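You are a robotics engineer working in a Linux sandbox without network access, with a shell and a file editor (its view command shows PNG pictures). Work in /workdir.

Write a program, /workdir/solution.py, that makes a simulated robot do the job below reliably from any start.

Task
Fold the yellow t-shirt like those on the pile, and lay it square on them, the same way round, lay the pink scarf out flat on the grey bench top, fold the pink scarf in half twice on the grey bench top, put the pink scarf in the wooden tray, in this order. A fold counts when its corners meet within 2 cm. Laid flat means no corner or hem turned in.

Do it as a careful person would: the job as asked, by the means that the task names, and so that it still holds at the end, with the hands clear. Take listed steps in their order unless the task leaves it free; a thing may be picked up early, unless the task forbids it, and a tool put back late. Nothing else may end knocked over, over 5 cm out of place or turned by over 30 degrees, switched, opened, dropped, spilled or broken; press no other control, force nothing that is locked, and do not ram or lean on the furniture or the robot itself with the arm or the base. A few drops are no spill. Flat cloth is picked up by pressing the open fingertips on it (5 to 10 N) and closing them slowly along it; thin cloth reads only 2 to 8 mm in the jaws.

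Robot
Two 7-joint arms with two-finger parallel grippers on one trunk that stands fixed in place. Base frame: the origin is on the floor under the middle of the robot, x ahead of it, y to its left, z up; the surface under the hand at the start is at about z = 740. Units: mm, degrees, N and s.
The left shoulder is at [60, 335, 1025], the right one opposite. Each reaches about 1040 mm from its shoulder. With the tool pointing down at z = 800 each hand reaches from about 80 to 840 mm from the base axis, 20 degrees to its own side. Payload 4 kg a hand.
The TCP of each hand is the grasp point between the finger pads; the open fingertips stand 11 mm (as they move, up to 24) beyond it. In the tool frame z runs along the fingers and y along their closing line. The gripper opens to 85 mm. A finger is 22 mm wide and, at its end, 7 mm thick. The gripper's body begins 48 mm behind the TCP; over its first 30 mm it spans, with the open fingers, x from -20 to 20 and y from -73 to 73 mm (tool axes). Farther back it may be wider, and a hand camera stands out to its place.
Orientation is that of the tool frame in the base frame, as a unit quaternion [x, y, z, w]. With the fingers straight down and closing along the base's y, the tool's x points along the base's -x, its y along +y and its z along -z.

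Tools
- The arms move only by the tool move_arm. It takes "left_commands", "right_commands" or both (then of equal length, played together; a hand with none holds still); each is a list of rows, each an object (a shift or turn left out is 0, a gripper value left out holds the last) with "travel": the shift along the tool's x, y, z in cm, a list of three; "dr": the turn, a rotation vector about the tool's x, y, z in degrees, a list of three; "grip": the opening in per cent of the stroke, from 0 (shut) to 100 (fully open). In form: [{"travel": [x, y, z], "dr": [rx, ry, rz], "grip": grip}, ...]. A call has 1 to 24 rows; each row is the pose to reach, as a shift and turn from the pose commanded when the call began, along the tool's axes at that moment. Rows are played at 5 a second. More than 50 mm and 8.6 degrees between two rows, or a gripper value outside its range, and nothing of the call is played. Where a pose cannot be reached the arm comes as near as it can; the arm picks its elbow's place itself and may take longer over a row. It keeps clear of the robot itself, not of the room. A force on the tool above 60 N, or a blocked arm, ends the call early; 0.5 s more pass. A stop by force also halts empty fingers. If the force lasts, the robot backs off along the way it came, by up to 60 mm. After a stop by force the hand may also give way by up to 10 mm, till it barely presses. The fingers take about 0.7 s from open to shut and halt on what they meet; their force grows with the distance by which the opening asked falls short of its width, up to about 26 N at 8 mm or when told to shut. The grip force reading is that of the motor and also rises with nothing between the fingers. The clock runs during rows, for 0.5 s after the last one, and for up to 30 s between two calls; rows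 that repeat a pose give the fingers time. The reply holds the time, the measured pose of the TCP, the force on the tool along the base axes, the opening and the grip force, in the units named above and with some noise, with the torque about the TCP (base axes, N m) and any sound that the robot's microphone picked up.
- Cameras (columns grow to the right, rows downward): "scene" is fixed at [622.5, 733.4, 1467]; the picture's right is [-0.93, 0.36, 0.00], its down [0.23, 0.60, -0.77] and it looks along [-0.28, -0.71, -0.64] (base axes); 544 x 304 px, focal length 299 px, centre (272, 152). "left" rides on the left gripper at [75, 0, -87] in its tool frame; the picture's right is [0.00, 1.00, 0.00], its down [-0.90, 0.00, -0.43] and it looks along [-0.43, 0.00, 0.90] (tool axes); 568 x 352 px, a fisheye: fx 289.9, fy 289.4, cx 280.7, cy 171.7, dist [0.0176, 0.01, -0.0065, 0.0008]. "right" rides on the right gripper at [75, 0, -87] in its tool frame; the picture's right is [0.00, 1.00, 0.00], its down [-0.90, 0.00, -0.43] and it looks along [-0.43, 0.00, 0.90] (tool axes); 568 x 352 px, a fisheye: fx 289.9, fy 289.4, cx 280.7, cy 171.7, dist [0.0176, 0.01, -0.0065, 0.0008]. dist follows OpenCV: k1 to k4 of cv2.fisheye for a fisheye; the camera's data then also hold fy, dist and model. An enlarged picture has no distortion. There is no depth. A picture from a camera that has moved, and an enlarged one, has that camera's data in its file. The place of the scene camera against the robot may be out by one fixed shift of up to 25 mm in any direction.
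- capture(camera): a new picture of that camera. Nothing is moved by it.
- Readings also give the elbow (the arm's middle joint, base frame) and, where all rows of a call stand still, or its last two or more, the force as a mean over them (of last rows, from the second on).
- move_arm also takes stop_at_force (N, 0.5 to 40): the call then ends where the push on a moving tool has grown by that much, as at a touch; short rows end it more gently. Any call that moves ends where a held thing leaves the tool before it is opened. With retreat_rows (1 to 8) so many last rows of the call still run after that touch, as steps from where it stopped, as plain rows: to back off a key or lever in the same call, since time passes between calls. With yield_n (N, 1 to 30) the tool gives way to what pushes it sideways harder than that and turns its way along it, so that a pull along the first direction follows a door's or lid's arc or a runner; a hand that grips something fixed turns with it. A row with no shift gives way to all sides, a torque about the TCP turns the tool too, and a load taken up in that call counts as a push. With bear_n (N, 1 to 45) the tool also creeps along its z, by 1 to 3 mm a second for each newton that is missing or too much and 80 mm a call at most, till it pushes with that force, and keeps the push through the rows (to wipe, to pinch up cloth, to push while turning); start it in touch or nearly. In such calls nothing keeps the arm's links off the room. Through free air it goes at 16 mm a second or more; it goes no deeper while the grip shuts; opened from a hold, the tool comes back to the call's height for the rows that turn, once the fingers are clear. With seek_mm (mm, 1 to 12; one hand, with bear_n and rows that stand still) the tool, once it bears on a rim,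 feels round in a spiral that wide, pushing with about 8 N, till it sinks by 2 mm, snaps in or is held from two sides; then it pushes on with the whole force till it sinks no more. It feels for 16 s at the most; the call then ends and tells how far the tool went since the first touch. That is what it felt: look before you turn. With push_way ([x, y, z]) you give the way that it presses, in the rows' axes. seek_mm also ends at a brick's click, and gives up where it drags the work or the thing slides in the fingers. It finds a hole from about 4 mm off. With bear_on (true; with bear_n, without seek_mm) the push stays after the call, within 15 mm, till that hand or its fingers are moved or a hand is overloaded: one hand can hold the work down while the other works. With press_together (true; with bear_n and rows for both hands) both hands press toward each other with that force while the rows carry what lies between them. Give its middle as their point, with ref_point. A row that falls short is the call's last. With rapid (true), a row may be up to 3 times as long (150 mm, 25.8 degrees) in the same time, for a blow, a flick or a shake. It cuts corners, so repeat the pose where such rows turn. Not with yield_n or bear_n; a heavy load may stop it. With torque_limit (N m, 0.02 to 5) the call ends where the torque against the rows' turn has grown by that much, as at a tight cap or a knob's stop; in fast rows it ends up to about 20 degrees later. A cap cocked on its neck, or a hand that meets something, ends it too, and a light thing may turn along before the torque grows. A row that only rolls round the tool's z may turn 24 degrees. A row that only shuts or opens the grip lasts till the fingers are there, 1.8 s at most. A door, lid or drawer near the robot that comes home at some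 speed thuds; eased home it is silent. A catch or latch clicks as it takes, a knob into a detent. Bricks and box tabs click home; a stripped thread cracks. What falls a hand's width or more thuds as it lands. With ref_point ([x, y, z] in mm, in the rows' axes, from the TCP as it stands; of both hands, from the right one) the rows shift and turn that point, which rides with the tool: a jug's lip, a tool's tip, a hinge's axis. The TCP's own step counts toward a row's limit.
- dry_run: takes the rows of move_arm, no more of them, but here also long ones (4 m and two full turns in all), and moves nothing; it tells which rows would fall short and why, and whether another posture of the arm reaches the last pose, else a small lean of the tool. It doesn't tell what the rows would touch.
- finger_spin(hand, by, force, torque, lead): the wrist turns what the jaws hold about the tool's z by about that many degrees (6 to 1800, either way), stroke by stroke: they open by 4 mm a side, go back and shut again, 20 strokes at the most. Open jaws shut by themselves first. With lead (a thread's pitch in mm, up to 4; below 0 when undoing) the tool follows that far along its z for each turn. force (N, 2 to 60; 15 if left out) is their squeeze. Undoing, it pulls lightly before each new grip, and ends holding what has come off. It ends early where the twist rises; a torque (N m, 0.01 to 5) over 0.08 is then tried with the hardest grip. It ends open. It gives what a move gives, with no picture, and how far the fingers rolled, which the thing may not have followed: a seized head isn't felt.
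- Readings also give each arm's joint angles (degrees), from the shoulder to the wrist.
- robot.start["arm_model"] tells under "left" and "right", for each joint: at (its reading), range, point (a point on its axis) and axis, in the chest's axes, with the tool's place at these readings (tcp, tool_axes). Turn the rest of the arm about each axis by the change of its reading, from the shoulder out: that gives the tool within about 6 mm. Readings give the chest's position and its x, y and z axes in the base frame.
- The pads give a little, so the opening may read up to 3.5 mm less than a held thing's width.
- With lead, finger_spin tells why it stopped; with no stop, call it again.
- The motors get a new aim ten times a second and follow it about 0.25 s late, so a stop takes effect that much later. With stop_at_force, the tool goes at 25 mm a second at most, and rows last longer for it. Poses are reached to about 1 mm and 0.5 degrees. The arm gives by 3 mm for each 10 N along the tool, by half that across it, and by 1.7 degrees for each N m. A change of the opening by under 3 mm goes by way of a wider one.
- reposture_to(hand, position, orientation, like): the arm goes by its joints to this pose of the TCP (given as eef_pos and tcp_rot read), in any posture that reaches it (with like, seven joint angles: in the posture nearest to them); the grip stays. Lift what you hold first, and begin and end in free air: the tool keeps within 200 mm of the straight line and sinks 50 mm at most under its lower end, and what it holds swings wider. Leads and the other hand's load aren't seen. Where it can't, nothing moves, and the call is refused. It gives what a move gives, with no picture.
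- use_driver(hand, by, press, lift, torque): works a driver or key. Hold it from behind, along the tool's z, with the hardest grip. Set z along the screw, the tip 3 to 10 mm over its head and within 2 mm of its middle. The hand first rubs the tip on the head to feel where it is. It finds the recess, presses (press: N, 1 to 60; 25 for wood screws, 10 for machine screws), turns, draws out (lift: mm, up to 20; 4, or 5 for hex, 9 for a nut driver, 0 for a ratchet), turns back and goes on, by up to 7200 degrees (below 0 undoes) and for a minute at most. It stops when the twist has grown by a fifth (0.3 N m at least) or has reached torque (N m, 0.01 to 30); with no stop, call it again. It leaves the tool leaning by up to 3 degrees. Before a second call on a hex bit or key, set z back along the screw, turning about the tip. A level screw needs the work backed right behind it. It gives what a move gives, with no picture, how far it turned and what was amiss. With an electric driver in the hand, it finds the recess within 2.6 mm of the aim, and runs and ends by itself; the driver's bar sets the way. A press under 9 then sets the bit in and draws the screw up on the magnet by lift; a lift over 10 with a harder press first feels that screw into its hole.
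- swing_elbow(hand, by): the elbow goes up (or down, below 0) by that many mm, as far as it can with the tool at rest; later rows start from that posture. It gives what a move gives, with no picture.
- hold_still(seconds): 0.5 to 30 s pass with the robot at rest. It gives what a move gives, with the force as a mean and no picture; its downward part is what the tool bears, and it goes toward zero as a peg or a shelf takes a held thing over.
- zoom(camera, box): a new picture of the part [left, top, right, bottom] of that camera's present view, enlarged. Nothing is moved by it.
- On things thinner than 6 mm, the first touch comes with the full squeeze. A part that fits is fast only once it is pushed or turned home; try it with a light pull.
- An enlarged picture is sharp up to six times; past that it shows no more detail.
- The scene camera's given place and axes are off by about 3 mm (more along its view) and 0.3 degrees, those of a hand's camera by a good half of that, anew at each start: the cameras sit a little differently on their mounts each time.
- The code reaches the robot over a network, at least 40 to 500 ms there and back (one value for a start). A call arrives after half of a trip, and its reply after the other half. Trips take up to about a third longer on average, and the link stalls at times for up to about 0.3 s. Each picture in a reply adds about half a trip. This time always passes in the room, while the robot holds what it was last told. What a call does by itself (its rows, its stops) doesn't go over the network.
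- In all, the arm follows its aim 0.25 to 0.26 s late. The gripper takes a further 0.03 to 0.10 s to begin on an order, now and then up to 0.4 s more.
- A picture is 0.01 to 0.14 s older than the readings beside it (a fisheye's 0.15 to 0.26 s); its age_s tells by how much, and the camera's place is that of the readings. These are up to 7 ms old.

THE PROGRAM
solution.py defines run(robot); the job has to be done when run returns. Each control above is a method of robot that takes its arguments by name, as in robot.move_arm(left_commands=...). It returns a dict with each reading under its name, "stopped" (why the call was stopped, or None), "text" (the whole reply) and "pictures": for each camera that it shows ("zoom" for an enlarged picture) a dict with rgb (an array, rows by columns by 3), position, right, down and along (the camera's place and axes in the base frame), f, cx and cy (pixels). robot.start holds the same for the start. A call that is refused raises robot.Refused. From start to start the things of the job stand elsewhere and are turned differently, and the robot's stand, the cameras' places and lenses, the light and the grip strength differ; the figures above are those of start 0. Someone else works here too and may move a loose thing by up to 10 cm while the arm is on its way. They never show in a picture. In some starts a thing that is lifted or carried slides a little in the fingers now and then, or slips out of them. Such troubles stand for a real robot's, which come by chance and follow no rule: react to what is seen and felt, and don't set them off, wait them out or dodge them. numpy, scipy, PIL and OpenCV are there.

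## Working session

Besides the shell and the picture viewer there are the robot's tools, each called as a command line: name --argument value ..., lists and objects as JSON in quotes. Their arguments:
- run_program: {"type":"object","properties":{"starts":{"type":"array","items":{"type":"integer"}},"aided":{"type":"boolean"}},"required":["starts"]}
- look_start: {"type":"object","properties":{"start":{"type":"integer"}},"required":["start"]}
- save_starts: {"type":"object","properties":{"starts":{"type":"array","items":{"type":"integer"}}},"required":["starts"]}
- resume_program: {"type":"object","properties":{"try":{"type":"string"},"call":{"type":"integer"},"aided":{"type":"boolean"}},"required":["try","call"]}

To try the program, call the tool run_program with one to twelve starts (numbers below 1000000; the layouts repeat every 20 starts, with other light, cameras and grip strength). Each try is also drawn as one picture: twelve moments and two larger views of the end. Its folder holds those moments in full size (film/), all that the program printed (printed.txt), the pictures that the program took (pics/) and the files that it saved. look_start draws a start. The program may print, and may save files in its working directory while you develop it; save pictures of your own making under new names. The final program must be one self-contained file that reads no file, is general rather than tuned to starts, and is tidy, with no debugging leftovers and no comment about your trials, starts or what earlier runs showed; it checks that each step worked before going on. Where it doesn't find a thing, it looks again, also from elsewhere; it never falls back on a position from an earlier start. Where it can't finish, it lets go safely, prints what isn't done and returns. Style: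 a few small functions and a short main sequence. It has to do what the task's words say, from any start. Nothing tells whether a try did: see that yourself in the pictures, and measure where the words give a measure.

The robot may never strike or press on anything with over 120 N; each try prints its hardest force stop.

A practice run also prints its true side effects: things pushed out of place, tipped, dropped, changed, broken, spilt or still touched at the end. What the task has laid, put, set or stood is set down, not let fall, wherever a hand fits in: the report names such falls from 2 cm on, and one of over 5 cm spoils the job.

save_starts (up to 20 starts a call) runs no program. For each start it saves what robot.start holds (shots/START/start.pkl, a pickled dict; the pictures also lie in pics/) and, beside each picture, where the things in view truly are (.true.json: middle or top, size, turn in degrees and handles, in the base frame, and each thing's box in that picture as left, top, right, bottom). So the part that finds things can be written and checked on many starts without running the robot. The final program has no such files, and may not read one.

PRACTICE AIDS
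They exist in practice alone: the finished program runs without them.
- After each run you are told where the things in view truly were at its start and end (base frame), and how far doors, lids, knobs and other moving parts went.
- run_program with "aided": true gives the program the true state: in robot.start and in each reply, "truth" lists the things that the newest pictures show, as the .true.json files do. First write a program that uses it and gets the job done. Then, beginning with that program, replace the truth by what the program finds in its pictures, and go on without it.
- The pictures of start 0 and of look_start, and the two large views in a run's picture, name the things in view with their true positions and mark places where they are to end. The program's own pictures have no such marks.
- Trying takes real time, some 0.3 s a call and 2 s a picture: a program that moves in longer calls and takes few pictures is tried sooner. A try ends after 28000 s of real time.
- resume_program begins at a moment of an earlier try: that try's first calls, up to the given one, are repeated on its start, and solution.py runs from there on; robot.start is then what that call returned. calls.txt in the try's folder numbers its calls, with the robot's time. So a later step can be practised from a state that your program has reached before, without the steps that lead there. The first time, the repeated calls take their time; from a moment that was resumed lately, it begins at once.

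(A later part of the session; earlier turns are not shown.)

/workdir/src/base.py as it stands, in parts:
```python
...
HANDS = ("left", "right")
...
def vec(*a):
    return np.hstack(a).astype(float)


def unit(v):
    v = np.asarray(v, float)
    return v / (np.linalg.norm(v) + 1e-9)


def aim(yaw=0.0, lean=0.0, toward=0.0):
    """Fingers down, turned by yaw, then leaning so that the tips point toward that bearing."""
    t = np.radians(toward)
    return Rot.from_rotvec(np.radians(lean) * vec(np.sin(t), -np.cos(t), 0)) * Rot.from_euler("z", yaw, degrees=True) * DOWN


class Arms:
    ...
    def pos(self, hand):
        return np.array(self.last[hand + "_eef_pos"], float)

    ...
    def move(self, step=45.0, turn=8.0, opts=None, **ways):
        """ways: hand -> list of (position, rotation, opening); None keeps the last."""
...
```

View /workdir/runs/002_start0/film.png

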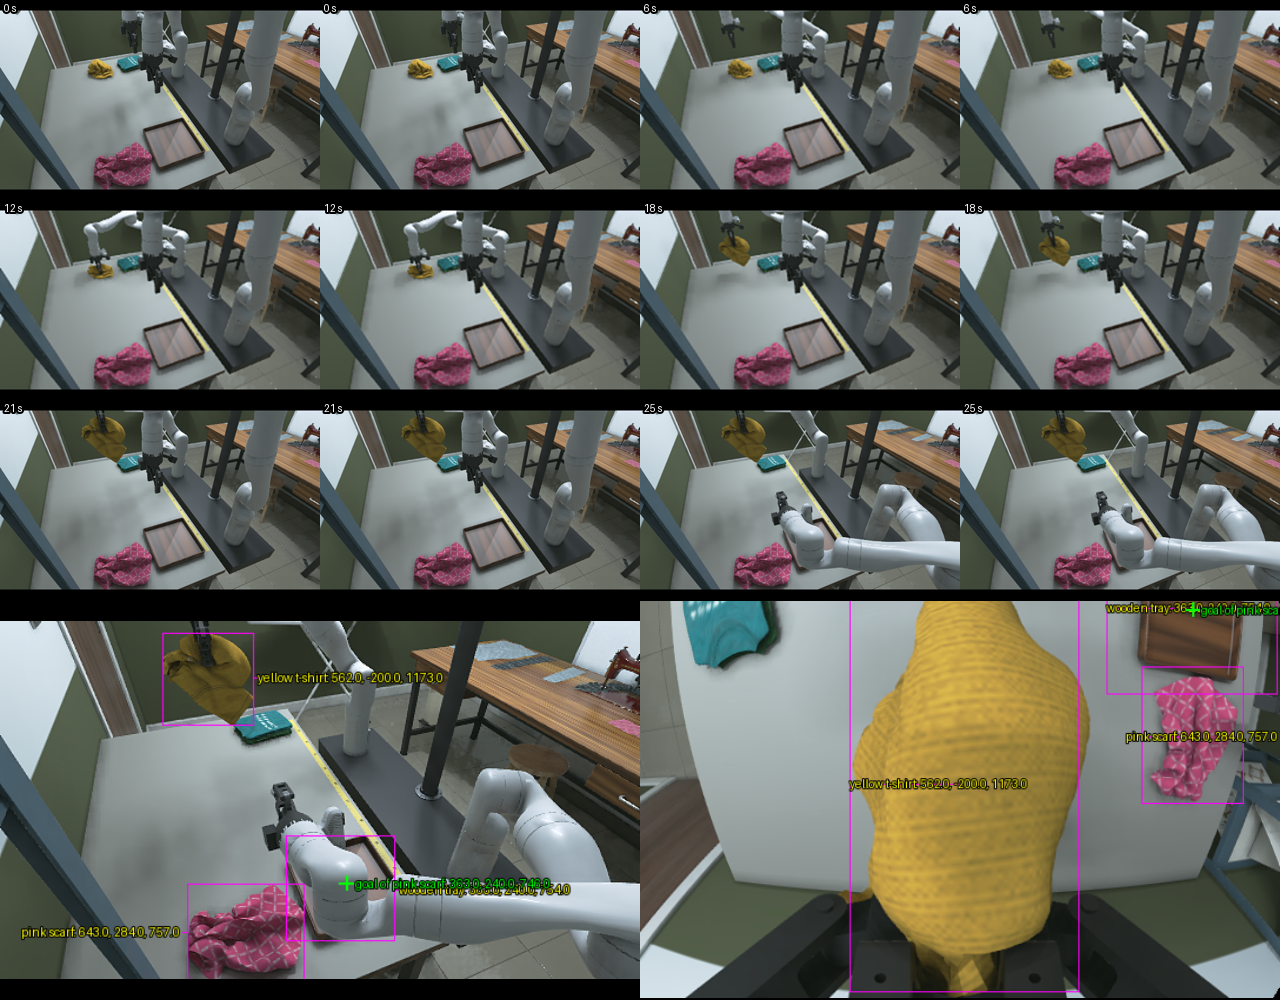

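```bash
cd /workdir; cat > src/mont.py <<'E'
import sys,cv2,numpy as np,os
def mont(ims,out,cols=3,w=560,labels=None):
    T=[]
    for i,im in enumerate(ims):
        lab=labels[i] if labels else (os.path.basename(im) if isinstance(im,str) else '')
        if isinstance(im,str): im=cv2.imread(im)
        im=cv2.resize(im,(w,int(im.shape[0]*w/im.shape[1])),interpolation=cv2.INTER_AREA)
        cv2.putText(im,lab,(3,13),0,0.45,(0,0,0),3);cv2.putText(im,lab,(3,13),0,0.45,(255,255,255),1);T.append(im)
    R=[]
    for i in range(0,len(T),cols):
        r=T[i:i+cols];h=max(t.shape[0] for t in r)
        row=np.zeros((h,w*min(cols,len(T)),3),np.uint8)
        for j,t in enumerate(r): row[:t.shape[0],j*w:(j+1)*w]=t
        R.append(row)
    cv2.imwrite(out,np.vstack(R))
if __name__=='__main__':
    mont(sys.argv[3:],'/workdir/v/m.png',int(sys.argv[1]),int(sys.argv[2]))
E
P=runs/002_start0/pics; python3 src/mont.py 3 560 $P/003_zoom.png $P/007_zoom.png $P/018_left.png
```

```text
(no output)
```

View /workdir/v/m.png

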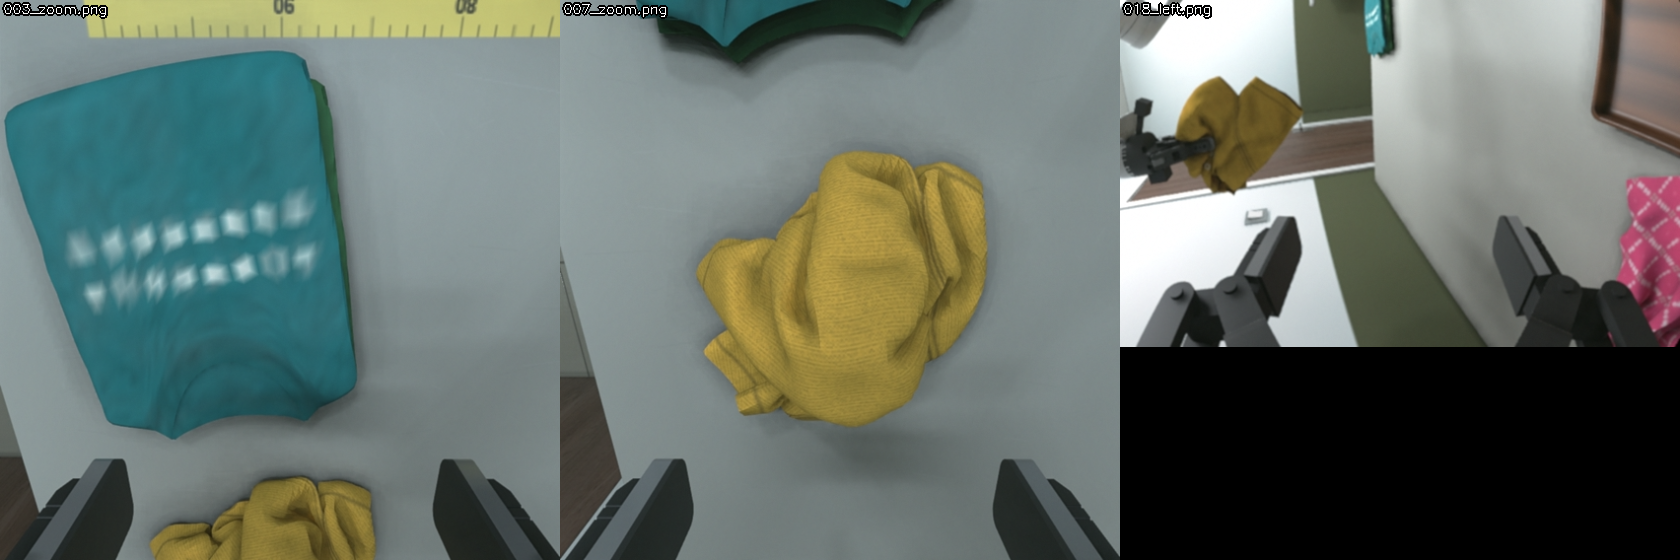

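```bash
cd /workdir
cat > src/kin.py <<'E'
import pickle,numpy as np,sys
sys.path.insert(0,'/workdir/src')
from base import *
from scipy.optimize import least_squares
M=pickle.load(open('/workdir/shots/0/start.pkl','rb'))['arm_model']
def fk(h,q):
    m=M[h];R=np.eye(3);t=np.zeros(3);P=[]
    for i in range(7):
        p=np.array(m['point'][i]);Ri=Rot.from_rotvec(np.array(m['axis'][i])*np.radians(q[i]-m['at'][i])).as_matrix()
        P.append(R@p+t+[0,0,1025])
        t=R@(p-Ri@p)+t;R=R@Ri
    return R@m['tcp']+t+[0,0,1025],Rot.from_matrix(R@np.array(m['tool_axes']).T),P
def ik(h,p,r,q0=None):
    m=M[h];rg=np.array(m['range']);q0=np.array(m['at'] if q0 is None else q0)
    def f(q):
        a,b,_=fk(h,q);return np.r_[a-p,(b.inv()*r).as_rotvec(degrees=True)*5,(q-q0)*0.01]
    s=least_squares(f,np.clip(q0,rg[:,0]+.1,rg[:,1]-.1),bounds=(rg[:,0],rg[:,1]));return s.x,np.linalg.norm(s.fun[:6])
E
cat > src/dev.py <<'E'
import pickle, os, json, glob
T0 = time.time()
def which(robot):
    key = robot.start['right_eef_pos']
    for s in range(20):
        d = pickle.load(open(f'/workdir/shots/{s}/start.pkl','rb'))
        if np.allclose(d['right_eef_pos'], key, atol=0.6): return s
def log(A, n):
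    L = A.last
    print('%-10s real %.0f clk %.1f'%(n, time.time()-T0, L['clock']), *[f"| {h[0]} {np.round(A.pos(h)).astype(int).tolist()} F{L[h+'_force']} w{L[h+'_width']} g{L[h+'_grip_force']}" for h in HANDS], L['stopped'] or '', flush=True)
def cap(A, c, box=None, who='yellow'):
    r = A.robot.capture(camera=c) if box is None else A.robot.zoom(camera=c, box=box)
    t = [t for t in r.get('truth',[]) if who in t['name']]
    if t: print('   truth', {k: t[0].get(k) for k in ('own_corners','neck','lies_open','top_z')}, flush=True)
    return t[0] if t else None
E
cat > src/e2.py <<'E'
def pinch(A, opening=40, **spots):
    A.move(**{h: [(vec(p[:2], 830), r, opening), (vec(p[:2], 770), r)] for h, (p, r) in spots.items()}); log(A,'above')
    A.move(opts=dict(bear_n=7), **{h: [(None,None,g) for g in [None]*4+[opening*.66, opening*.33, 0]] for h in spots}); log(A,'pinched')
def run(robot):
    A = Arms(robot); s = which(robot); print('start', s, time.ctime())
    tr = {t['name']: t for t in robot.start['truth']}
    if s in (0, 3):
        c = np.array(tr['yellow t-shirt']['own_corners'][2])
        p = c[:2] + (-5, 12) if s == 0 else np.array([607,-668.])
        A.move(right=(vec(p, 930), aim(-90), 40))
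        pinch(A, right=(p, aim(-90)))
        A.move(right=[(vec(p, 1000), aim(-90)), ((620,-500,1250), aim(-90,50,60))]); log(A,'up')
        cap(A,'scene')
        A.move(right=((600,-200,1400), aim(-90,70,70)), left=((500,250,1050),aim(0,70,-90))); log(A,'hang')
        cap(A,'left')
        A.move(right=[((600,-150,1300), aim(-90,60,70)),((600,-550,850), aim(-90,30,90))], left=((450,0,1150),aim())); log(A,'laid')
        cap(A,'left'); cap(A,'scene')
    else:
        c = np.array(tr['pink scarf']['own_corners'])
        a, b = c[2,:2]+(15,0), c[3,:2]+(10,18)
        A.move(left=(vec(a,900), aim(), 30), right=(vec(b,900), aim(0,20,90), 30)); log(A,'over')
        cap(A,'left',who='pink'); cap(A,'right',who='pink')
        pinch(A, 30, left=(a, aim()), right=(b, aim(0,20 if s==1 else 0,90)))
        A.move(left=[(vec(a,1000), aim()), ((700,-10,1100), aim(0,20,-30))], right=[(vec(b,1000), aim(0,20,90)), ((700,-270,1100), aim(0,20,0))]); log(A,'up')
        cap(A,'scene',who='pink')
        A.move(left=((400,-10,780), aim()), right=((400,-270,780), aim())); log(A,'laid')
        A.move(left=[(None,None,40),((400,-10,850),), ((400,200,1000),)], right=[(None,None,40),((400,-270,850),),((450,-150,1100),None,85)]); log(A,'off')
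        cap(A,'right',who='pink')
    print(time.ctime())
E
cat src/base.py src/dev.py src/e2.py > solution.py
```

```text
(no output)
```

run_program --starts '[0,3,1,4]' --aided true

```text
start 0: the program ran to its end; ended at 27 s after 10 calls; force stops 0; side effects: child top is still touched; picture: runs/003_start0/film.png
truly, at the start (base frame, mm): yellow t-shirt middle [621.0, -576.0, 774.0], its own corners (two of the hem, then the upper outer ends) [[559.0, -574.0, 742.0], [615.0, -575.0, 741.0], [656.0, -672.0, 741.0], [567.0, -494.0, 741.0]], the middle of its top edge [706.0, -592.0, 745.0], 20% lying open; pink scarf middle [643.0, 284.0, 757.0], its own corners [[676.0, 250.0, 741.0], [706.0, 363.0, 741.0], [545.0, 371.0, 741.0], [535.0, 169.0, 741.0]], 37% lying open; grey bench top top [598.0, -160.0, 740.0], turned 90.0 degrees; wooden tray top [363.0, 240.0, 746.0], turned -90.0 degrees; wooden tray middle [363.0, 240.0, 754.0], turned -90.0 degrees
truly, at the end (base frame, mm): yellow t-shirt middle [579.0, -326.0, 766.0], its own corners (two of the hem, then the upper outer ends) [[633.0, -233.0, 741.0], [662.0, -297.0, 759.0], [604.0, -544.0, 830.0], [573.0, -181.0, 744.0]], the middle of its top edge [523.0, -394.0, 747.0], 30% lying open; pink scarf middle [643.0, 284.0, 757.0], its own corners [[676.0, 250.0, 741.0], [706.0, 363.0, 741.0], [545.0, 371.0, 741.0], [535.0, 169.0, 741.0]], 37% lying open; grey bench top top [598.0, -160.0, 740.0], turned 90.0 degrees; wooden tray top [363.0, 240.0, 746.0], turned -90.0 degrees; folded teal t-shirt middle [359.0, -612.0, 771.0], turned -81.0 degrees; folded green t-shirt middle [370.0, -600.0, 750.0], turned -83.0 degrees
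start 0 Tue Dec 22 13:41:18 2026
above      real 10 clk 5.4 | l [429, 165, 1068] F[-0.2, 0.2, -0.7] w85.0 g0.1 | r [650, -661, 769] F[-0.4, -0.5, -0.3] w39.8 g0.1 
pinched    real 108 clk 13.0 | l [429, 165, 1068] F[0.2, 0.1, 0.0] w85.0 g0.0 | r [652, -662, 766] F[-0.1, 0.7, 6.2] w4.7 g3.5 
up         real 138 clk 16.6 | l [429, 165, 1068] F[0.2, 0.6, -0.4] w85.0 g0.0 | r [619, -500, 1245] F[-0.2, -0.6, -0.4] w4.4 g3.3 
   truth {'own_corners': [[694.0, -444.0, 760.0], [569.0, -393.0, 921.0], [627.0, -491.0, 1230.0], [588.0, -448.0, 790.0]], 'neck': [642.0, -523.0, 1026.0], 'lies_open': 0.13, 'top_z': 1247.0}
hang       real 152 clk 19.7 | l [500, 251, 1050] F[-0.1, -0.4, -0.9] w85.0 g0.0 | r [600, -201, 1401] F[0.6, -1.0, -1.0] w4.4 g2.6 
   truth {'own_corners': [[626.0, -225.0, 928.0], [653.0, -94.0, 1083.0], [608.0, -186.0, 1390.0], [576.0, -148.0, 956.0]], 'neck': [580.0, -234.0, 1195.0], 'lies_open': 0.1, 'top_z': 1412.0}
laid       real 184 clk 25.7 | l [450, 0, 1152] F[-0.4, 0.0, 0.4] w85.0 g0.1 | r [604, -549, 850] F[-0.5, 0.3, -0.3] w4.4 g2.8 
   truth {'own_corners': [[633.0, -233.0, 741.0], [662.0, -297.0, 759.0], [604.0, -545.0, 830.0], [573.0, -181.0, 744.0]], 'neck': [523.0, -394.0, 747.0], 'lies_open': 0.3, 'top_z': 844.0}
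   truth {'own_corners': [[633.0, -233.0, 741.0], [662.0, -297.0, 759.0], [604.0, -544.0, 830.0], [573.0, -181.0, 744.0]], 'neck': [523.0, -394.0, 747.0], 'lies_open': 0.3, 'top_z': 844.0}
Tue Dec 22 13:44:28 2026

start 3: the program ran to its end; ended at 23 s after 10 calls; force stops 0; side effects: child top is still touched; picture: runs/003_start3/film.png
truly, at the start (base frame, mm): yellow t-shirt middle [622.0, -576.0, 774.0], its own corners (two of the hem, then the upper outer ends) [[559.0, -574.0, 742.0], [615.0, -574.0, 741.0], [656.0, -672.0, 741.0], [568.0, -494.0, 741.0]], the middle of its top edge [706.0, -592.0, 745.0], 20% lying open; pink scarf middle [643.0, 284.0, 757.0], its own corners [[676.0, 250.0, 741.0], [706.0, 364.0, 741.0], [545.0, 371.0, 741.0], [535.0, 169.0, 741.0]], 37% lying open; grey bench top top [598.0, -160.0, 740.0], turned 90.0 degrees; wooden tray top [363.0, 240.0, 746.0], turned -90.0 degrees; wooden tray middle [363.0, 240.0, 754.0], turned -90.0 degrees
truly, at the end (base frame, mm): yellow t-shirt middle [608.0, -381.0, 772.0], its own corners (two of the hem, then the upper outer ends) [[591.0, -527.0, 742.0], [611.0, -512.0, 758.0], [586.0, -343.0, 741.0], [531.0, -224.0, 744.0]], the middle of its top edge [645.0, -267.0, 742.0], 27% lying open; pink scarf middle [643.0, 284.0, 757.0], its own corners [[676.0, 250.0, 741.0], [706.0, 364.0, 741.0], [545.0, 371.0, 741.0], [535.0, 169.0, 741.0]], 37% lying open; grey bench top top [598.0, -160.0, 740.0], turned 90.0 degrees; wooden tray top [363.0, 240.0, 746.0], turned -90.0 degrees; folded teal t-shirt middle [367.0, -615.0, 771.0], turned -92.0 degrees; folded green t-shirt middle [377.0, -614.0, 750.0], turned -94.0 degrees
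start 3 Tue Dec 22 13:41:18 2026
above      real 8 clk 4.5 | l [520, 158, 984] F[0.1, 0.8, -1.0] w85.4 g0.1 | r [608, -670, 769] F[0.1, -0.3, 0.5] w39.8 g0.0 
pinched    real 97 clk 11.7 | l [520, 158, 984] F[-0.8, 1.2, 0.2] w85.4 g0.1 | r [608, -670, 766] F[-1.8, -0.5, 8.0] w7.3 g7.5 
up         real 127 clk 14.9 | l [520, 158, 984] F[0.1, 0.5, -0.3] w85.4 g0.1 | r [621, -498, 1242] F[-0.4, -1.0, -1.6] w7.1 g5.2 
   truth {'own_corners': [[621.0, -496.0, 1090.0], [622.0, -483.0, 1163.0], [606.0, -483.0, 906.0], [579.0, -353.0, 892.0]], 'neck': [686.0, -429.0, 896.0], 'lies_open': 0.15, 'top_z': 1255.0}
hang       real 141 clk 17.3 | l [499, 250, 1050] F[-1.1, -0.4, -0.1] w85.4 g0.1 | r [598, -202, 1403] F[0.8, -1.0, -0.9] w7.1 g5.1 
   truth {'own_corners': [[596.0, -188.0, 1262.0], [600.0, -178.0, 1336.0], [580.0, -164.0, 1080.0], [535.0, -49.0, 1073.0]], 'neck': [646.0, -111.0, 1071.0], 'lies_open': 0.15, 'top_z': 1425.0}
laid       real 171 clk 22.7 | l [450, 0, 1148] F[0.5, 0.0, 0.2] w85.4 g0.1 | r [603, -548, 849] F[0.0, 0.2, -0.3] w6.5 g4.4 
   truth {'own_corners': [[591.0, -527.0, 742.0], [610.0, -512.0, 758.0], [586.0, -343.0, 741.0], [531.0, -224.0, 744.0]], 'neck': [645.0, -267.0, 742.0], 'lies_open': 0.27, 'top_z': 856.0}
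   truth {'own_corners': [[591.0, -527.0, 742.0], [611.0, -512.0, 758.0], [586.0, -343.0, 741.0], [531.0, -224.0, 744.0]], 'neck': [645.0, -267.0, 742.0], 'lies_open': 0.27, 'top_z': 856.0}
Tue Dec 22 13:44:13 2026

start 1: the program ran to its end; ended at 27 s after 10 calls; force stops 0; side effects: none; picture: runs/003_start1/film.png
truly, at the start (base frame, mm): yellow t-shirt middle [621.0, -576.0, 774.0], its own corners (two of the hem, then the upper outer ends) [[559.0, -574.0, 742.0], [615.0, -575.0, 741.0], [656.0, -672.0, 741.0], [567.0, -494.0, 741.0]], the middle of its top edge [706.0, -592.0, 745.0], 20% lying open; pink scarf middle [643.0, 284.0, 757.0], its own corners [[676.0, 250.0, 741.0], [706.0, 363.0, 741.0], [545.0, 371.0, 741.0], [535.0, 169.0, 741.0]], 37% lying open; grey bench top top [598.0, -160.0, 740.0], turned 90.0 degrees; wooden tray top [363.0, 240.0, 746.0], turned -90.0 degrees; wooden tray middle [363.0, 240.0, 754.0], turned -90.0 degrees
truly, at the end (base frame, mm): yellow t-shirt middle [621.0, -576.0, 774.0], its own corners (two of the hem, then the upper outer ends) [[559.0, -574.0, 742.0], [615.0, -575.0, 741.0], [656.0, -672.0, 741.0], [567.0, -494.0, 741.0]], the middle of its top edge [706.0, -592.0, 745.0], 20% lying open; pink scarf middle [628.0, 206.0, 757.0], its own corners [[655.0, 262.0, 741.0], [644.0, 354.0, 741.0], [592.0, 116.0, 741.0], [631.0, 149.0, 741.0]], 24% lying open; grey bench top top [598.0, -160.0, 740.0], turned 90.0 degrees; wooden tray top [363.0, 240.0, 746.0], turned -90.0 degrees; wooden tray middle [363.0, 240.0, 754.0], turned -90.0 degrees
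start 1 Tue Dec 22 13:41:16 2026
over       real 3 clk 3.3 | l [561, 370, 901] F[-0.9, -1.0, -0.4] w30.5 g0.1 | r [544, 186, 901] F[-0.1, -0.1, 0.5] w30.2 g0.1 
   truth {'own_corners': [[676.0, 250.0, 741.0], [706.0, 363.0, 741.0], [545.0, 371.0, 741.0], [535.0, 169.0, 741.0]], 'neck': None, 'lies_open': 0.37, 'top_z': 798.0}
   truth {'own_corners': [[676.0, 250.0, 741.0], [706.0, 363.0, 741.0], [545.0, 371.0, 741.0], [535.0, 169.0, 741.0]], 'neck': None, 'lies_open': 0.37, 'top_z': 798.0}
above      real 9 clk 5.0 | l [559, 370, 770] F[0.2, -0.4, 0.1] w30.5 g0.1 | r [546, 187, 770] F[0.2, 0.0, 1.1] w30.2 g0.1 
pinched    real 65 clk 17.0 | l [561, 371, 766] F[-0.3, 0.3, 6.2] w1.5 g3.1 | r [547, 193, 765] F[0.2, 1.3, 8.7] w0.0 g27.3 
up         real 84 clk 20.1 | l [625, 183, 1045] F[-1.3, -1.8, 1.1] w1.0 g0.0 | r [624, -40, 1044] F[2.0, -3.7, 0.8] w0.0 g27.6 stopped in row 13 (left hand): the held thing left the tool; the commanded pose is now the measured one
   truth {'own_corners': [[655.0, 262.0, 741.0], [644.0, 354.0, 741.0], [592.0, 116.0, 741.0], [631.0, 149.0, 741.0]], 'neck': None, 'lies_open': 0.24, 'top_z': 802.0}
laid       real 91 clk 23.5 | l [402, -5, 779] F[0.1, -0.6, 1.0] w1.0 g0.1 | r [399, -264, 778] F[-0.2, 0.2, -0.3] w0.0 g27.6 
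off        real 95 clk 27.2 | l [400, 198, 1002] F[-0.1, -0.3, 0.6] w39.8 g0.0 | r [449, -151, 1100] F[0.4, 0.0, -0.1] w85.2 g0.0 
   truth {'own_corners': [[655.0, 262.0, 741.0], [644.0, 354.0, 741.0], [592.0, 116.0, 741.0], [631.0, 149.0, 741.0]], 'neck': None, 'lies_open': 0.24, 'top_z': 802.0}
Tue Dec 22 13:42:53 2026

start 4: the program ran to its end; ended at 22 s after 10 calls; force stops 0; side effects: none; picture: runs/003_start4/film.png
truly, at the start (base frame, mm): yellow t-shirt middle [622.0, -576.0, 774.0], its own corners (two of the hem, then the upper outer ends) [[559.0, -574.0, 742.0], [615.0, -574.0, 741.0], [656.0, -672.0, 741.0], [568.0, -494.0, 741.0]], the middle of its top edge [706.0, -592.0, 745.0], 20% lying open; pink scarf middle [643.0, 284.0, 757.0], its own corners [[676.0, 250.0, 741.0], [706.0, 364.0, 741.0], [545.0, 371.0, 741.0], [535.0, 169.0, 741.0]], 37% lying open; grey bench top top [598.0, -160.0, 740.0], turned 90.0 degrees; wooden tray top [363.0, 240.0, 746.0], turned -90.0 degrees; wooden tray middle [363.0, 240.0, 754.0], turned -90.0 degrees
truly, at the end (base frame, mm): yellow t-shirt middle [622.0, -576.0, 774.0], its own corners (two of the hem, then the upper outer ends) [[559.0, -574.0, 742.0], [615.0, -574.0, 741.0], [656.0, -672.0, 741.0], [568.0, -494.0, 741.0]], the middle of its top edge [706.0, -592.0, 745.0], 20% lying open; pink scarf middle [578.0, -165.0, 747.0], its own corners [[756.0, -297.0, 741.0], [716.0, -66.0, 742.0], [423.0, -30.0, 749.0], [432.0, -331.0, 741.0]], 76% lying open; grey bench top top [598.0, -160.0, 740.0], turned 90.0 degrees; wooden tray top [363.0, 240.0, 746.0], turned -90.0 degrees; wooden tray middle [363.0, 240.0, 754.0], turned -90.0 degrees
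start 4 Tue Dec 22 13:41:18 2026
over       real 3 clk 3.5 | l [560, 370, 901] F[0.4, -0.5, -0.1] w30.5 g0.1 | r [545, 187, 901] F[1.0, -0.1, -0.2] w30.4 g0.0 
   truth {'own_corners': [[676.0, 250.0, 741.0], [706.0, 364.0, 741.0], [545.0, 371.0, 741.0], [535.0, 169.0, 741.0]], 'neck': None, 'lies_open': 0.37, 'top_z': 798.0}
   truth {'own_corners': [[676.0, 250.0, 741.0], [706.0, 364.0, 741.0], [545.0, 371.0, 741.0], [535.0, 169.0, 741.0]], 'neck': None, 'lies_open': 0.37, 'top_z': 798.0}
above      real 11 clk 7.5 | l [561, 372, 769] F[0.8, -0.4, 0.3] w30.5 g0.1 | r [546, 188, 769] F[0.2, 0.6, -0.3] w30.4 g0.1 
pinched    real 26 clk 10.8 | l [562, 373, 766] F[0.3, 1.0, 7.5] w1.3 g15.3 | r [547, 189, 768] F[0.2, -0.7, 9.4] w6.9 g17.2 
up         real 51 clk 15.0 | l [697, -17, 1094] F[0.3, -6.8, 0.1] w0.7 g15.5 | r [700, -265, 1093] F[0.5, 7.0, -0.5] w1.8 g26.7 
   truth {'own_corners': [[745.0, -302.0, 771.0], [733.0, 6.0, 744.0], [665.0, -11.0, 1056.0], [701.0, -268.0, 1054.0]], 'neck': None, 'lies_open': 0.12, 'top_z': 1078.0}
laid       real 69 clk 18.1 | l [505, -5, 888] F[-1.9, -3.5, -4.7] w0.0 g8.3 | r [506, -278, 886] F[0.9, -1.3, -3.8] w1.8 g26.5 stopped in row 8 (left hand): the held thing left the tool; the commanded pose is now the measured one
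off        real 77 clk 21.6 | l [401, 201, 1002] F[-0.3, -0.9, -1.2] w39.9 g0.0 | r [450, -149, 1102] F[0.8, -0.5, -0.7] w85.2 g0.1 
   truth {'own_corners': [[756.0, -297.0, 741.0], [716.0, -66.0, 742.0], [423.0, -30.0, 749.0], [432.0, -331.0, 741.0]], 'neck': None, 'lies_open': 0.76, 'top_z': 779.0}
Tue Dec 22 13:42:38 2026
```

```bash
cd /workdir; ls runs; for d in $(ls -d runs/* | tail -4); do cat $d/printed.txt; done
```

```text
002_start0
003_start0
003_start1
003_start3
003_start4
start 0 Tue Dec 22 13:41:18 2026
above      real 10 clk 5.4 | l [429, 165, 1068] F[-0.2, 0.2, -0.7] w85.0 g0.1 | r [650, -661, 769] F[-0.4, -0.5, -0.3] w39.8 g0.1 
pinched    real 108 clk 13.0 | l [429, 165, 1068] F[0.2, 0.1, 0.0] w85.0 g0.0 | r [652, -662, 766] F[-0.1, 0.7, 6.2] w4.7 g3.5 
up         real 138 clk 16.6 | l [429, 165, 1068] F[0.2, 0.6, -0.4] w85.0 g0.0 | r [619, -500, 1245] F[-0.2, -0.6, -0.4] w4.4 g3.3 
   truth {'own_corners': [[694.0, -444.0, 760.0], [569.0, -393.0, 921.0], [627.0, -491.0, 1230.0], [588.0, -448.0, 790.0]], 'neck': [642.0, -523.0, 1026.0], 'lies_open': 0.13, 'top_z': 1247.0}
hang       real 152 clk 19.7 | l [500, 251, 1050] F[-0.1, -0.4, -0.9] w85.0 g0.0 | r [600, -201, 1401] F[0.6, -1.0, -1.0] w4.4 g2.6 
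   truth {'own_corners': [[626.0, -225.0, 928.0], [653.0, -94.0, 1083.0], [608.0, -186.0, 1390.0], [576.0, -148.0, 956.0]], 'neck': [580.0, -234.0, 1195.0], 'lies_open': 0.1, 'top_z': 1412.0}
laid       real 184 clk 25.7 | l [450, 0, 1152] F[-0.4, 0.0, 0.4] w85.0 g0.1 | r [604, -549, 850] F[-0.5, 0.3, -0.3] w4.4 g2.8 
   truth {'own_corners': [[633.0, -233.0, 741.0], [662.0, -297.0, 759.0], [604.0, -545.0, 830.0], [573.0, -181.0, 744.0]], 'neck': [523.0, -394.0, 747.0], 'lies_open': 0.3, 'top_z': 844.0}
   truth {'own_corners': [[633.0, -233.0, 741.0], [662.0, -297.0, 759.0], [604.0, -544.0, 830.0], [573.0, -181.0, 744.0]], 'neck': [523.0, -394.0, 747.0], 'lies_open': 0.3, 'top_z': 844.0}
Tue Dec 22 13:44:28 2026
start 1 Tue Dec 22 13:41:16 2026
over       real 3 clk 3.3 | l [561, 370, 901] F[-0.9, -1.0, -0.4] w30.5 g0.1 | r [544, 186, 901] F[-0.1, -0.1, 0.5] w30.2 g0.1 
   truth {'own_corners': [[676.0, 250.0, 741.0], [706.0, 363.0, 741.0], [545.0, 371.0, 741.0], [535.0, 169.0, 741.0]], 'neck': None, 'lies_open': 0.37, 'top_z': 798.0}
   truth {'own_corners': [[676.0, 250.0, 741.0], [706.0, 363.0, 741.0], [545.0, 371.0, 741.0], [535.0, 169.0, 741.0]], 'neck': None, 'lies_open': 0.37, 'top_z': 798.0}
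above      real 9 clk 5.0 | l [559, 370, 770] F[0.2, -0.4, 0.1] w30.5 g0.1 | r [546, 187, 770] F[0.2, 0.0, 1.1] w30.2 g0.1 
pinched    real 65 clk 17.0 | l [561, 371, 766] F[-0.3, 0.3, 6.2] w1.5 g3.1 | r [547, 193, 765] F[0.2, 1.3, 8.7] w0.0 g27.3 
up         real 84 clk 20.1 | l [625, 183, 1045] F[-1.3, -1.8, 1.1] w1.0 g0.0 | r [624, -40, 1044] F[2.0, -3.7, 0.8] w0.0 g27.6 stopped in row 13 (left hand): the held thing left the tool; the commanded pose is now the measured one
   truth {'own_corners': [[655.0, 262.0, 741.0], [644.0, 354.0, 741.0], [592.0, 116.0, 741.0], [631.0, 149.0, 741.0]], 'neck': None, 'lies_open': 0.24, 'top_z': 802.0}
laid       real 91 clk 23.5 | l [402, -5, 779] F[0.1, -0.6, 1.0] w1.0 g0.1 | r [399, -264, 778] F[-0.2, 0.2, -0.3] w0.0 g27.6 
off        real 95 clk 27.2 | l [400, 198, 1002] F[-0.1, -0.3, 0.6] w39.8 g0.0 | r [449, -151, 1100] F[0.4, 0.0, -0.1] w85.2 g0.0 
   truth {'own_corners': [[655.0, 262.0, 741.0], [644.0, 354.0, 741.0], [592.0, 116.0, 741.0], [631.0, 149.0, 741.0]], 'neck': None, 'lies_open': 0.24, 'top_z': 802.0}
Tue Dec 22 13:42:53 2026
start 3 Tue Dec 22 13:41:18 2026
above      real 8 clk 4.5 | l [520, 158, 984] F[0.1, 0.8, -1.0] w85.4 g0.1 | r [608, -670, 769] F[0.1, -0.3, 0.5] w39.8 g0.0 
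pinched    real 97 clk 11.7 | l [520, 158, 984] F[-0.8, 1.2, 0.2] w85.4 g0.1 | r [608, -670, 766] F[-1.8, -0.5, 8.0] w7.3 g7.5 
up         real 127 clk 14.9 | l [520, 158, 984] F[0.1, 0.5, -0.3] w85.4 g0.1 | r [621, -498, 1242] F[-0.4, -1.0, -1.6] w7.1 g5.2 
   truth {'own_corners': [[621.0, -496.0, 1090.0], [622.0, -483.0, 1163.0], [606.0, -483.0, 906.0], [579.0, -353.0, 892.0]], 'neck': [686.0, -429.0, 896.0], 'lies_open': 0.15, 'top_z': 1255.0}
hang       real 141 clk 17.3 | l [499, 250, 1050] F[-1.1, -0.4, -0.1] w85.4 g0.1 | r [598, -202, 1403] F[0.8, -1.0, -0.9] w7.1 g5.1 
   truth {'own_corners': [[596.0, -188.0, 1262.0], [600.0, -178.0, 1336.0], [580.0, -164.0, 1080.0], [535.0, -49.0, 1073.0]], 'neck': [646.0, -111.0, 1071.0], 'lies_open': 0.15, 'top_z': 1425.0}
laid       real 171 clk 22.7 | l [450, 0, 1148] F[0.5, 0.0, 0.2] w85.4 g0.1 | r [603, -548, 849] F[0.0, 0.2, -0.3] w6.5 g4.4 
   truth {'own_corners': [[591.0, -527.0, 742.0], [610.0, -512.0, 758.0], [586.0, -343.0, 741.0], [531.0, -224.0, 744.0]], 'neck': [645.0, -267.0, 742.0], 'lies_open': 0.27, 'top_z': 856.0}
   truth {'own_corners': [[591.0, -527.0, 742.0], [611.0, -512.0, 758.0], [586.0, -343.0, 741.0], [531.0, -224.0, 744.0]], 'neck': [645.0, -267.0, 742.0], 'lies_open': 0.27, 'top_z': 856.0}
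Tue Dec 22 13:44:13 2026
start 4 Tue Dec 22 13:41:18 2026
over       real 3 clk 3.5 | l [560, 370, 901] F[0.4, -0.5, -0.1] w30.5 g0.1 | r [545, 187, 901] F[1.0, -0.1, -0.2] w30.4 g0.0 
   truth {'own_corners': [[676.0, 250.0, 741.0], [706.0, 364.0, 741.0], [545.0, 371.0, 741.0], [535.0, 169.0, 741.0]], 'neck': None, 'lies_open': 0.37, 'top_z': 798.0}
   truth {'own_corners': [[676.0, 250.0, 741.0], [706.0, 364.0, 741.0], [545.0, 371.0, 741.0], [535.0, 169.0, 741.0]], 'neck': None, 'lies_open': 0.37, 'top_z': 798.0}
above      real 11 clk 7.5 | l [561, 372, 769] F[0.8, -0.4, 0.3] w30.5 g0.1 | r [546, 188, 769] F[0.2, 0.6, -0.3] w30.4 g0.1 
pinched    real 26 clk 10.8 | l [562, 373, 766] F[0.3, 1.0, 7.5] w1.3 g15.3 | r [547, 189, 768] F[0.2, -0.7, 9.4] w6.9 g17.2 
up         real 51 clk 15.0 | l [697, -17, 1094] F[0.3, -6.8, 0.1] w0.7 g15.5 | r [700, -265, 1093] F[0.5, 7.0, -0.5] w1.8 g26.7 
   truth {'own_corners': [[745.0, -302.0, 771.0], [733.0, 6.0, 744.0], [665.0, -11.0, 1056.0], [701.0, -268.0, 1054.0]], 'neck': None, 'lies_open': 0.12, 'top_z': 1078.0}
laid       real 69 clk 18.1 | l [505, -5, 888] F[-1.9, -3.5, -4.7] w0.0 g8.3 | r [506, -278, 886] F[0.9, -1.3, -3.8] w1.8 g26.5 stopped in row 8 (left hand): the held thing left the tool; the commanded pose is now the measured one
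off        real 77 clk 21.6 | l [401, 201, 1002] F[-0.3, -0.9, -1.2] w39.9 g0.0 | r [450, -149, 1102] F[0.8, -0.5, -0.7] w85.2 g0.1 
   truth {'own_corners': [[756.0, -297.0, 741.0], [716.0, -66.0, 742.0], [423.0, -30.0, 749.0], [432.0, -331.0, 741.0]], 'neck': None, 'lies_open': 0.76, 'top_z': 779.0}
Tue Dec 22 13:42:38 2026
```

```bash
cd /workdir; python3 src/mont.py 3 568 $(ls runs/003_start0/pics/*.png | grep -v 000_ | tail -3) $(ls runs/003_start3/pics/*.png | grep -v 000_| tail -3) $(ls runs/003_start4/pics/*.png | grep -v 000_| tail -3)
```

```text
(no output)
```

View /workdir/v/m.png

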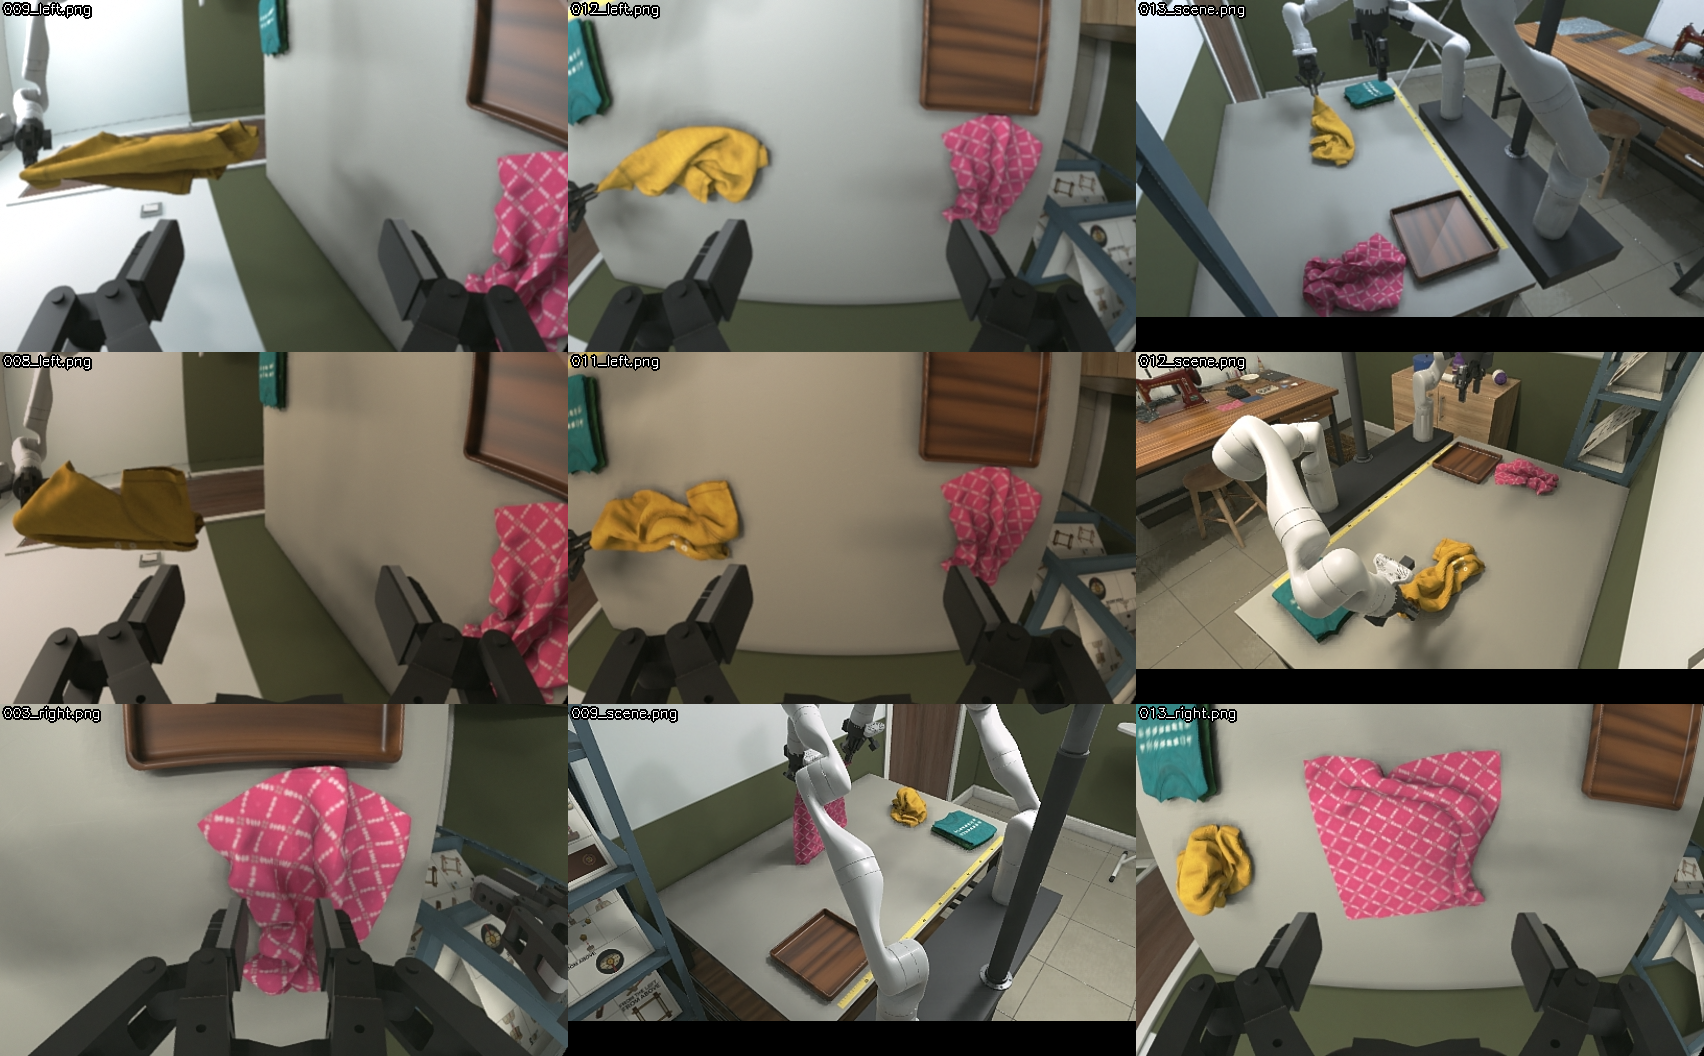

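```bash
cd /workdir
cat >> src/dev.py <<'E'
import builtins
def print(*a, **k):
    with open('log.txt','a') as f: builtins.print(*a, file=f)
E
cat > src/e3.py <<'E'
def tip(w): return 24 - 13*(max(w-12,0)/73)**2
def pinch(A, opening=40, n=4, dz=-1, **spots):
    A.move(**{h: [(vec(p[:2], 850), r, opening), (vec(p[:2], 790), r), (vec(p[:2], 772), r)] for h, (p, r) in spots.items()}); log(A,'above')
    A.move(step=6,**{h: [(vec(p[:2], 740+tip(opening)+dz), r)] for h, (p, r) in spots.items()}); log(A,'press')
    A.move(**{h: [(vec(p[:2], 740+tip(g)+dz+(1-g/opening)), r, g) for g in np.linspace(opening,0,n+1)[1:]] for h, (p, r) in spots.items()}); log(A,'pinched')
def run(robot):
    A = Arms(robot); s = which(robot); print('start', s, time.ctime())
    tr = {t['name']: t for t in robot.start['truth']}['yellow t-shirt']
    op, n, dz = [(40,4,-1),(40,1,-1),(30,2,0),(40,8,-1)][s%4]; print(op,n,dz)
    y0 = {t['name']: t for t in robot.start['truth']}['grey bench top']['top'][1]
    c = np.array(tr['own_corners'][2]); p = c[:2] + 13*unit(np.array(tr['centre'][:2])-c[:2])
    yaw = -90 if s<6 else 0
    A.move(right=(vec(p, 930), aim(yaw), op))
    pinch(A, op,n,dz, right=(p, aim(yaw)))
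    A.move(right=[(vec(p, 1000), aim(yaw)), ((560,y0+100,1280), aim(yaw,30,45))], left=((450,y0+450,1100),aim())); log(A,'up')
    A.move(right=[((560,y0-100,1000), aim(yaw)),((600,y0-330,850), aim(yaw))], left=[(None,),((480,y0+100,1100),aim())]); log(A,'laid')
    tr = cap(A,'left')
    c = np.array(tr['own_corners'][3]); p = c[:2] + 13*unit(np.array(tr['centre'][:2])-c[:2])
    pinch(A, op,n,dz, left=(p, aim()))
    A.move(left=((640,y0+150,1200),aim(0,35,-20)), right=((640,y0-150,1200),aim(yaw,35,0))); log(A,'both up')
    A.move(step=10,opts=dict(stop_at_force=2),left=((640,y0+230,1200),), right=((640,y0-230,1200),)); log(A,'stretch')
    cap(A,'scene')
    yl,yr=A.pos('left')[1]-4,A.pos('right')[1]+4
    A.move(left=[((720,yl,1180),),((480,yl,880),aim()),((300,yl,780),aim())], right=[((720,yr,1180),),((480,yr,880),aim(yaw)),((300,yr,780),aim(yaw))]); log(A,'laid')
    A.move(left=[(None,None,40),((300,yl,850),),((400,y0+400,1100),None,85)], right=[(None,None,40),((300,yr,850),),((420,y0,1150),aim(),85)]); log(A,'off')
    cap(A,'right'); cap(A,'right',[110,0,460,290])
    print(time.ctime())
E
cat src/base.py src/dev.py src/e3.py > solution.py
```

```text
(no output)
```

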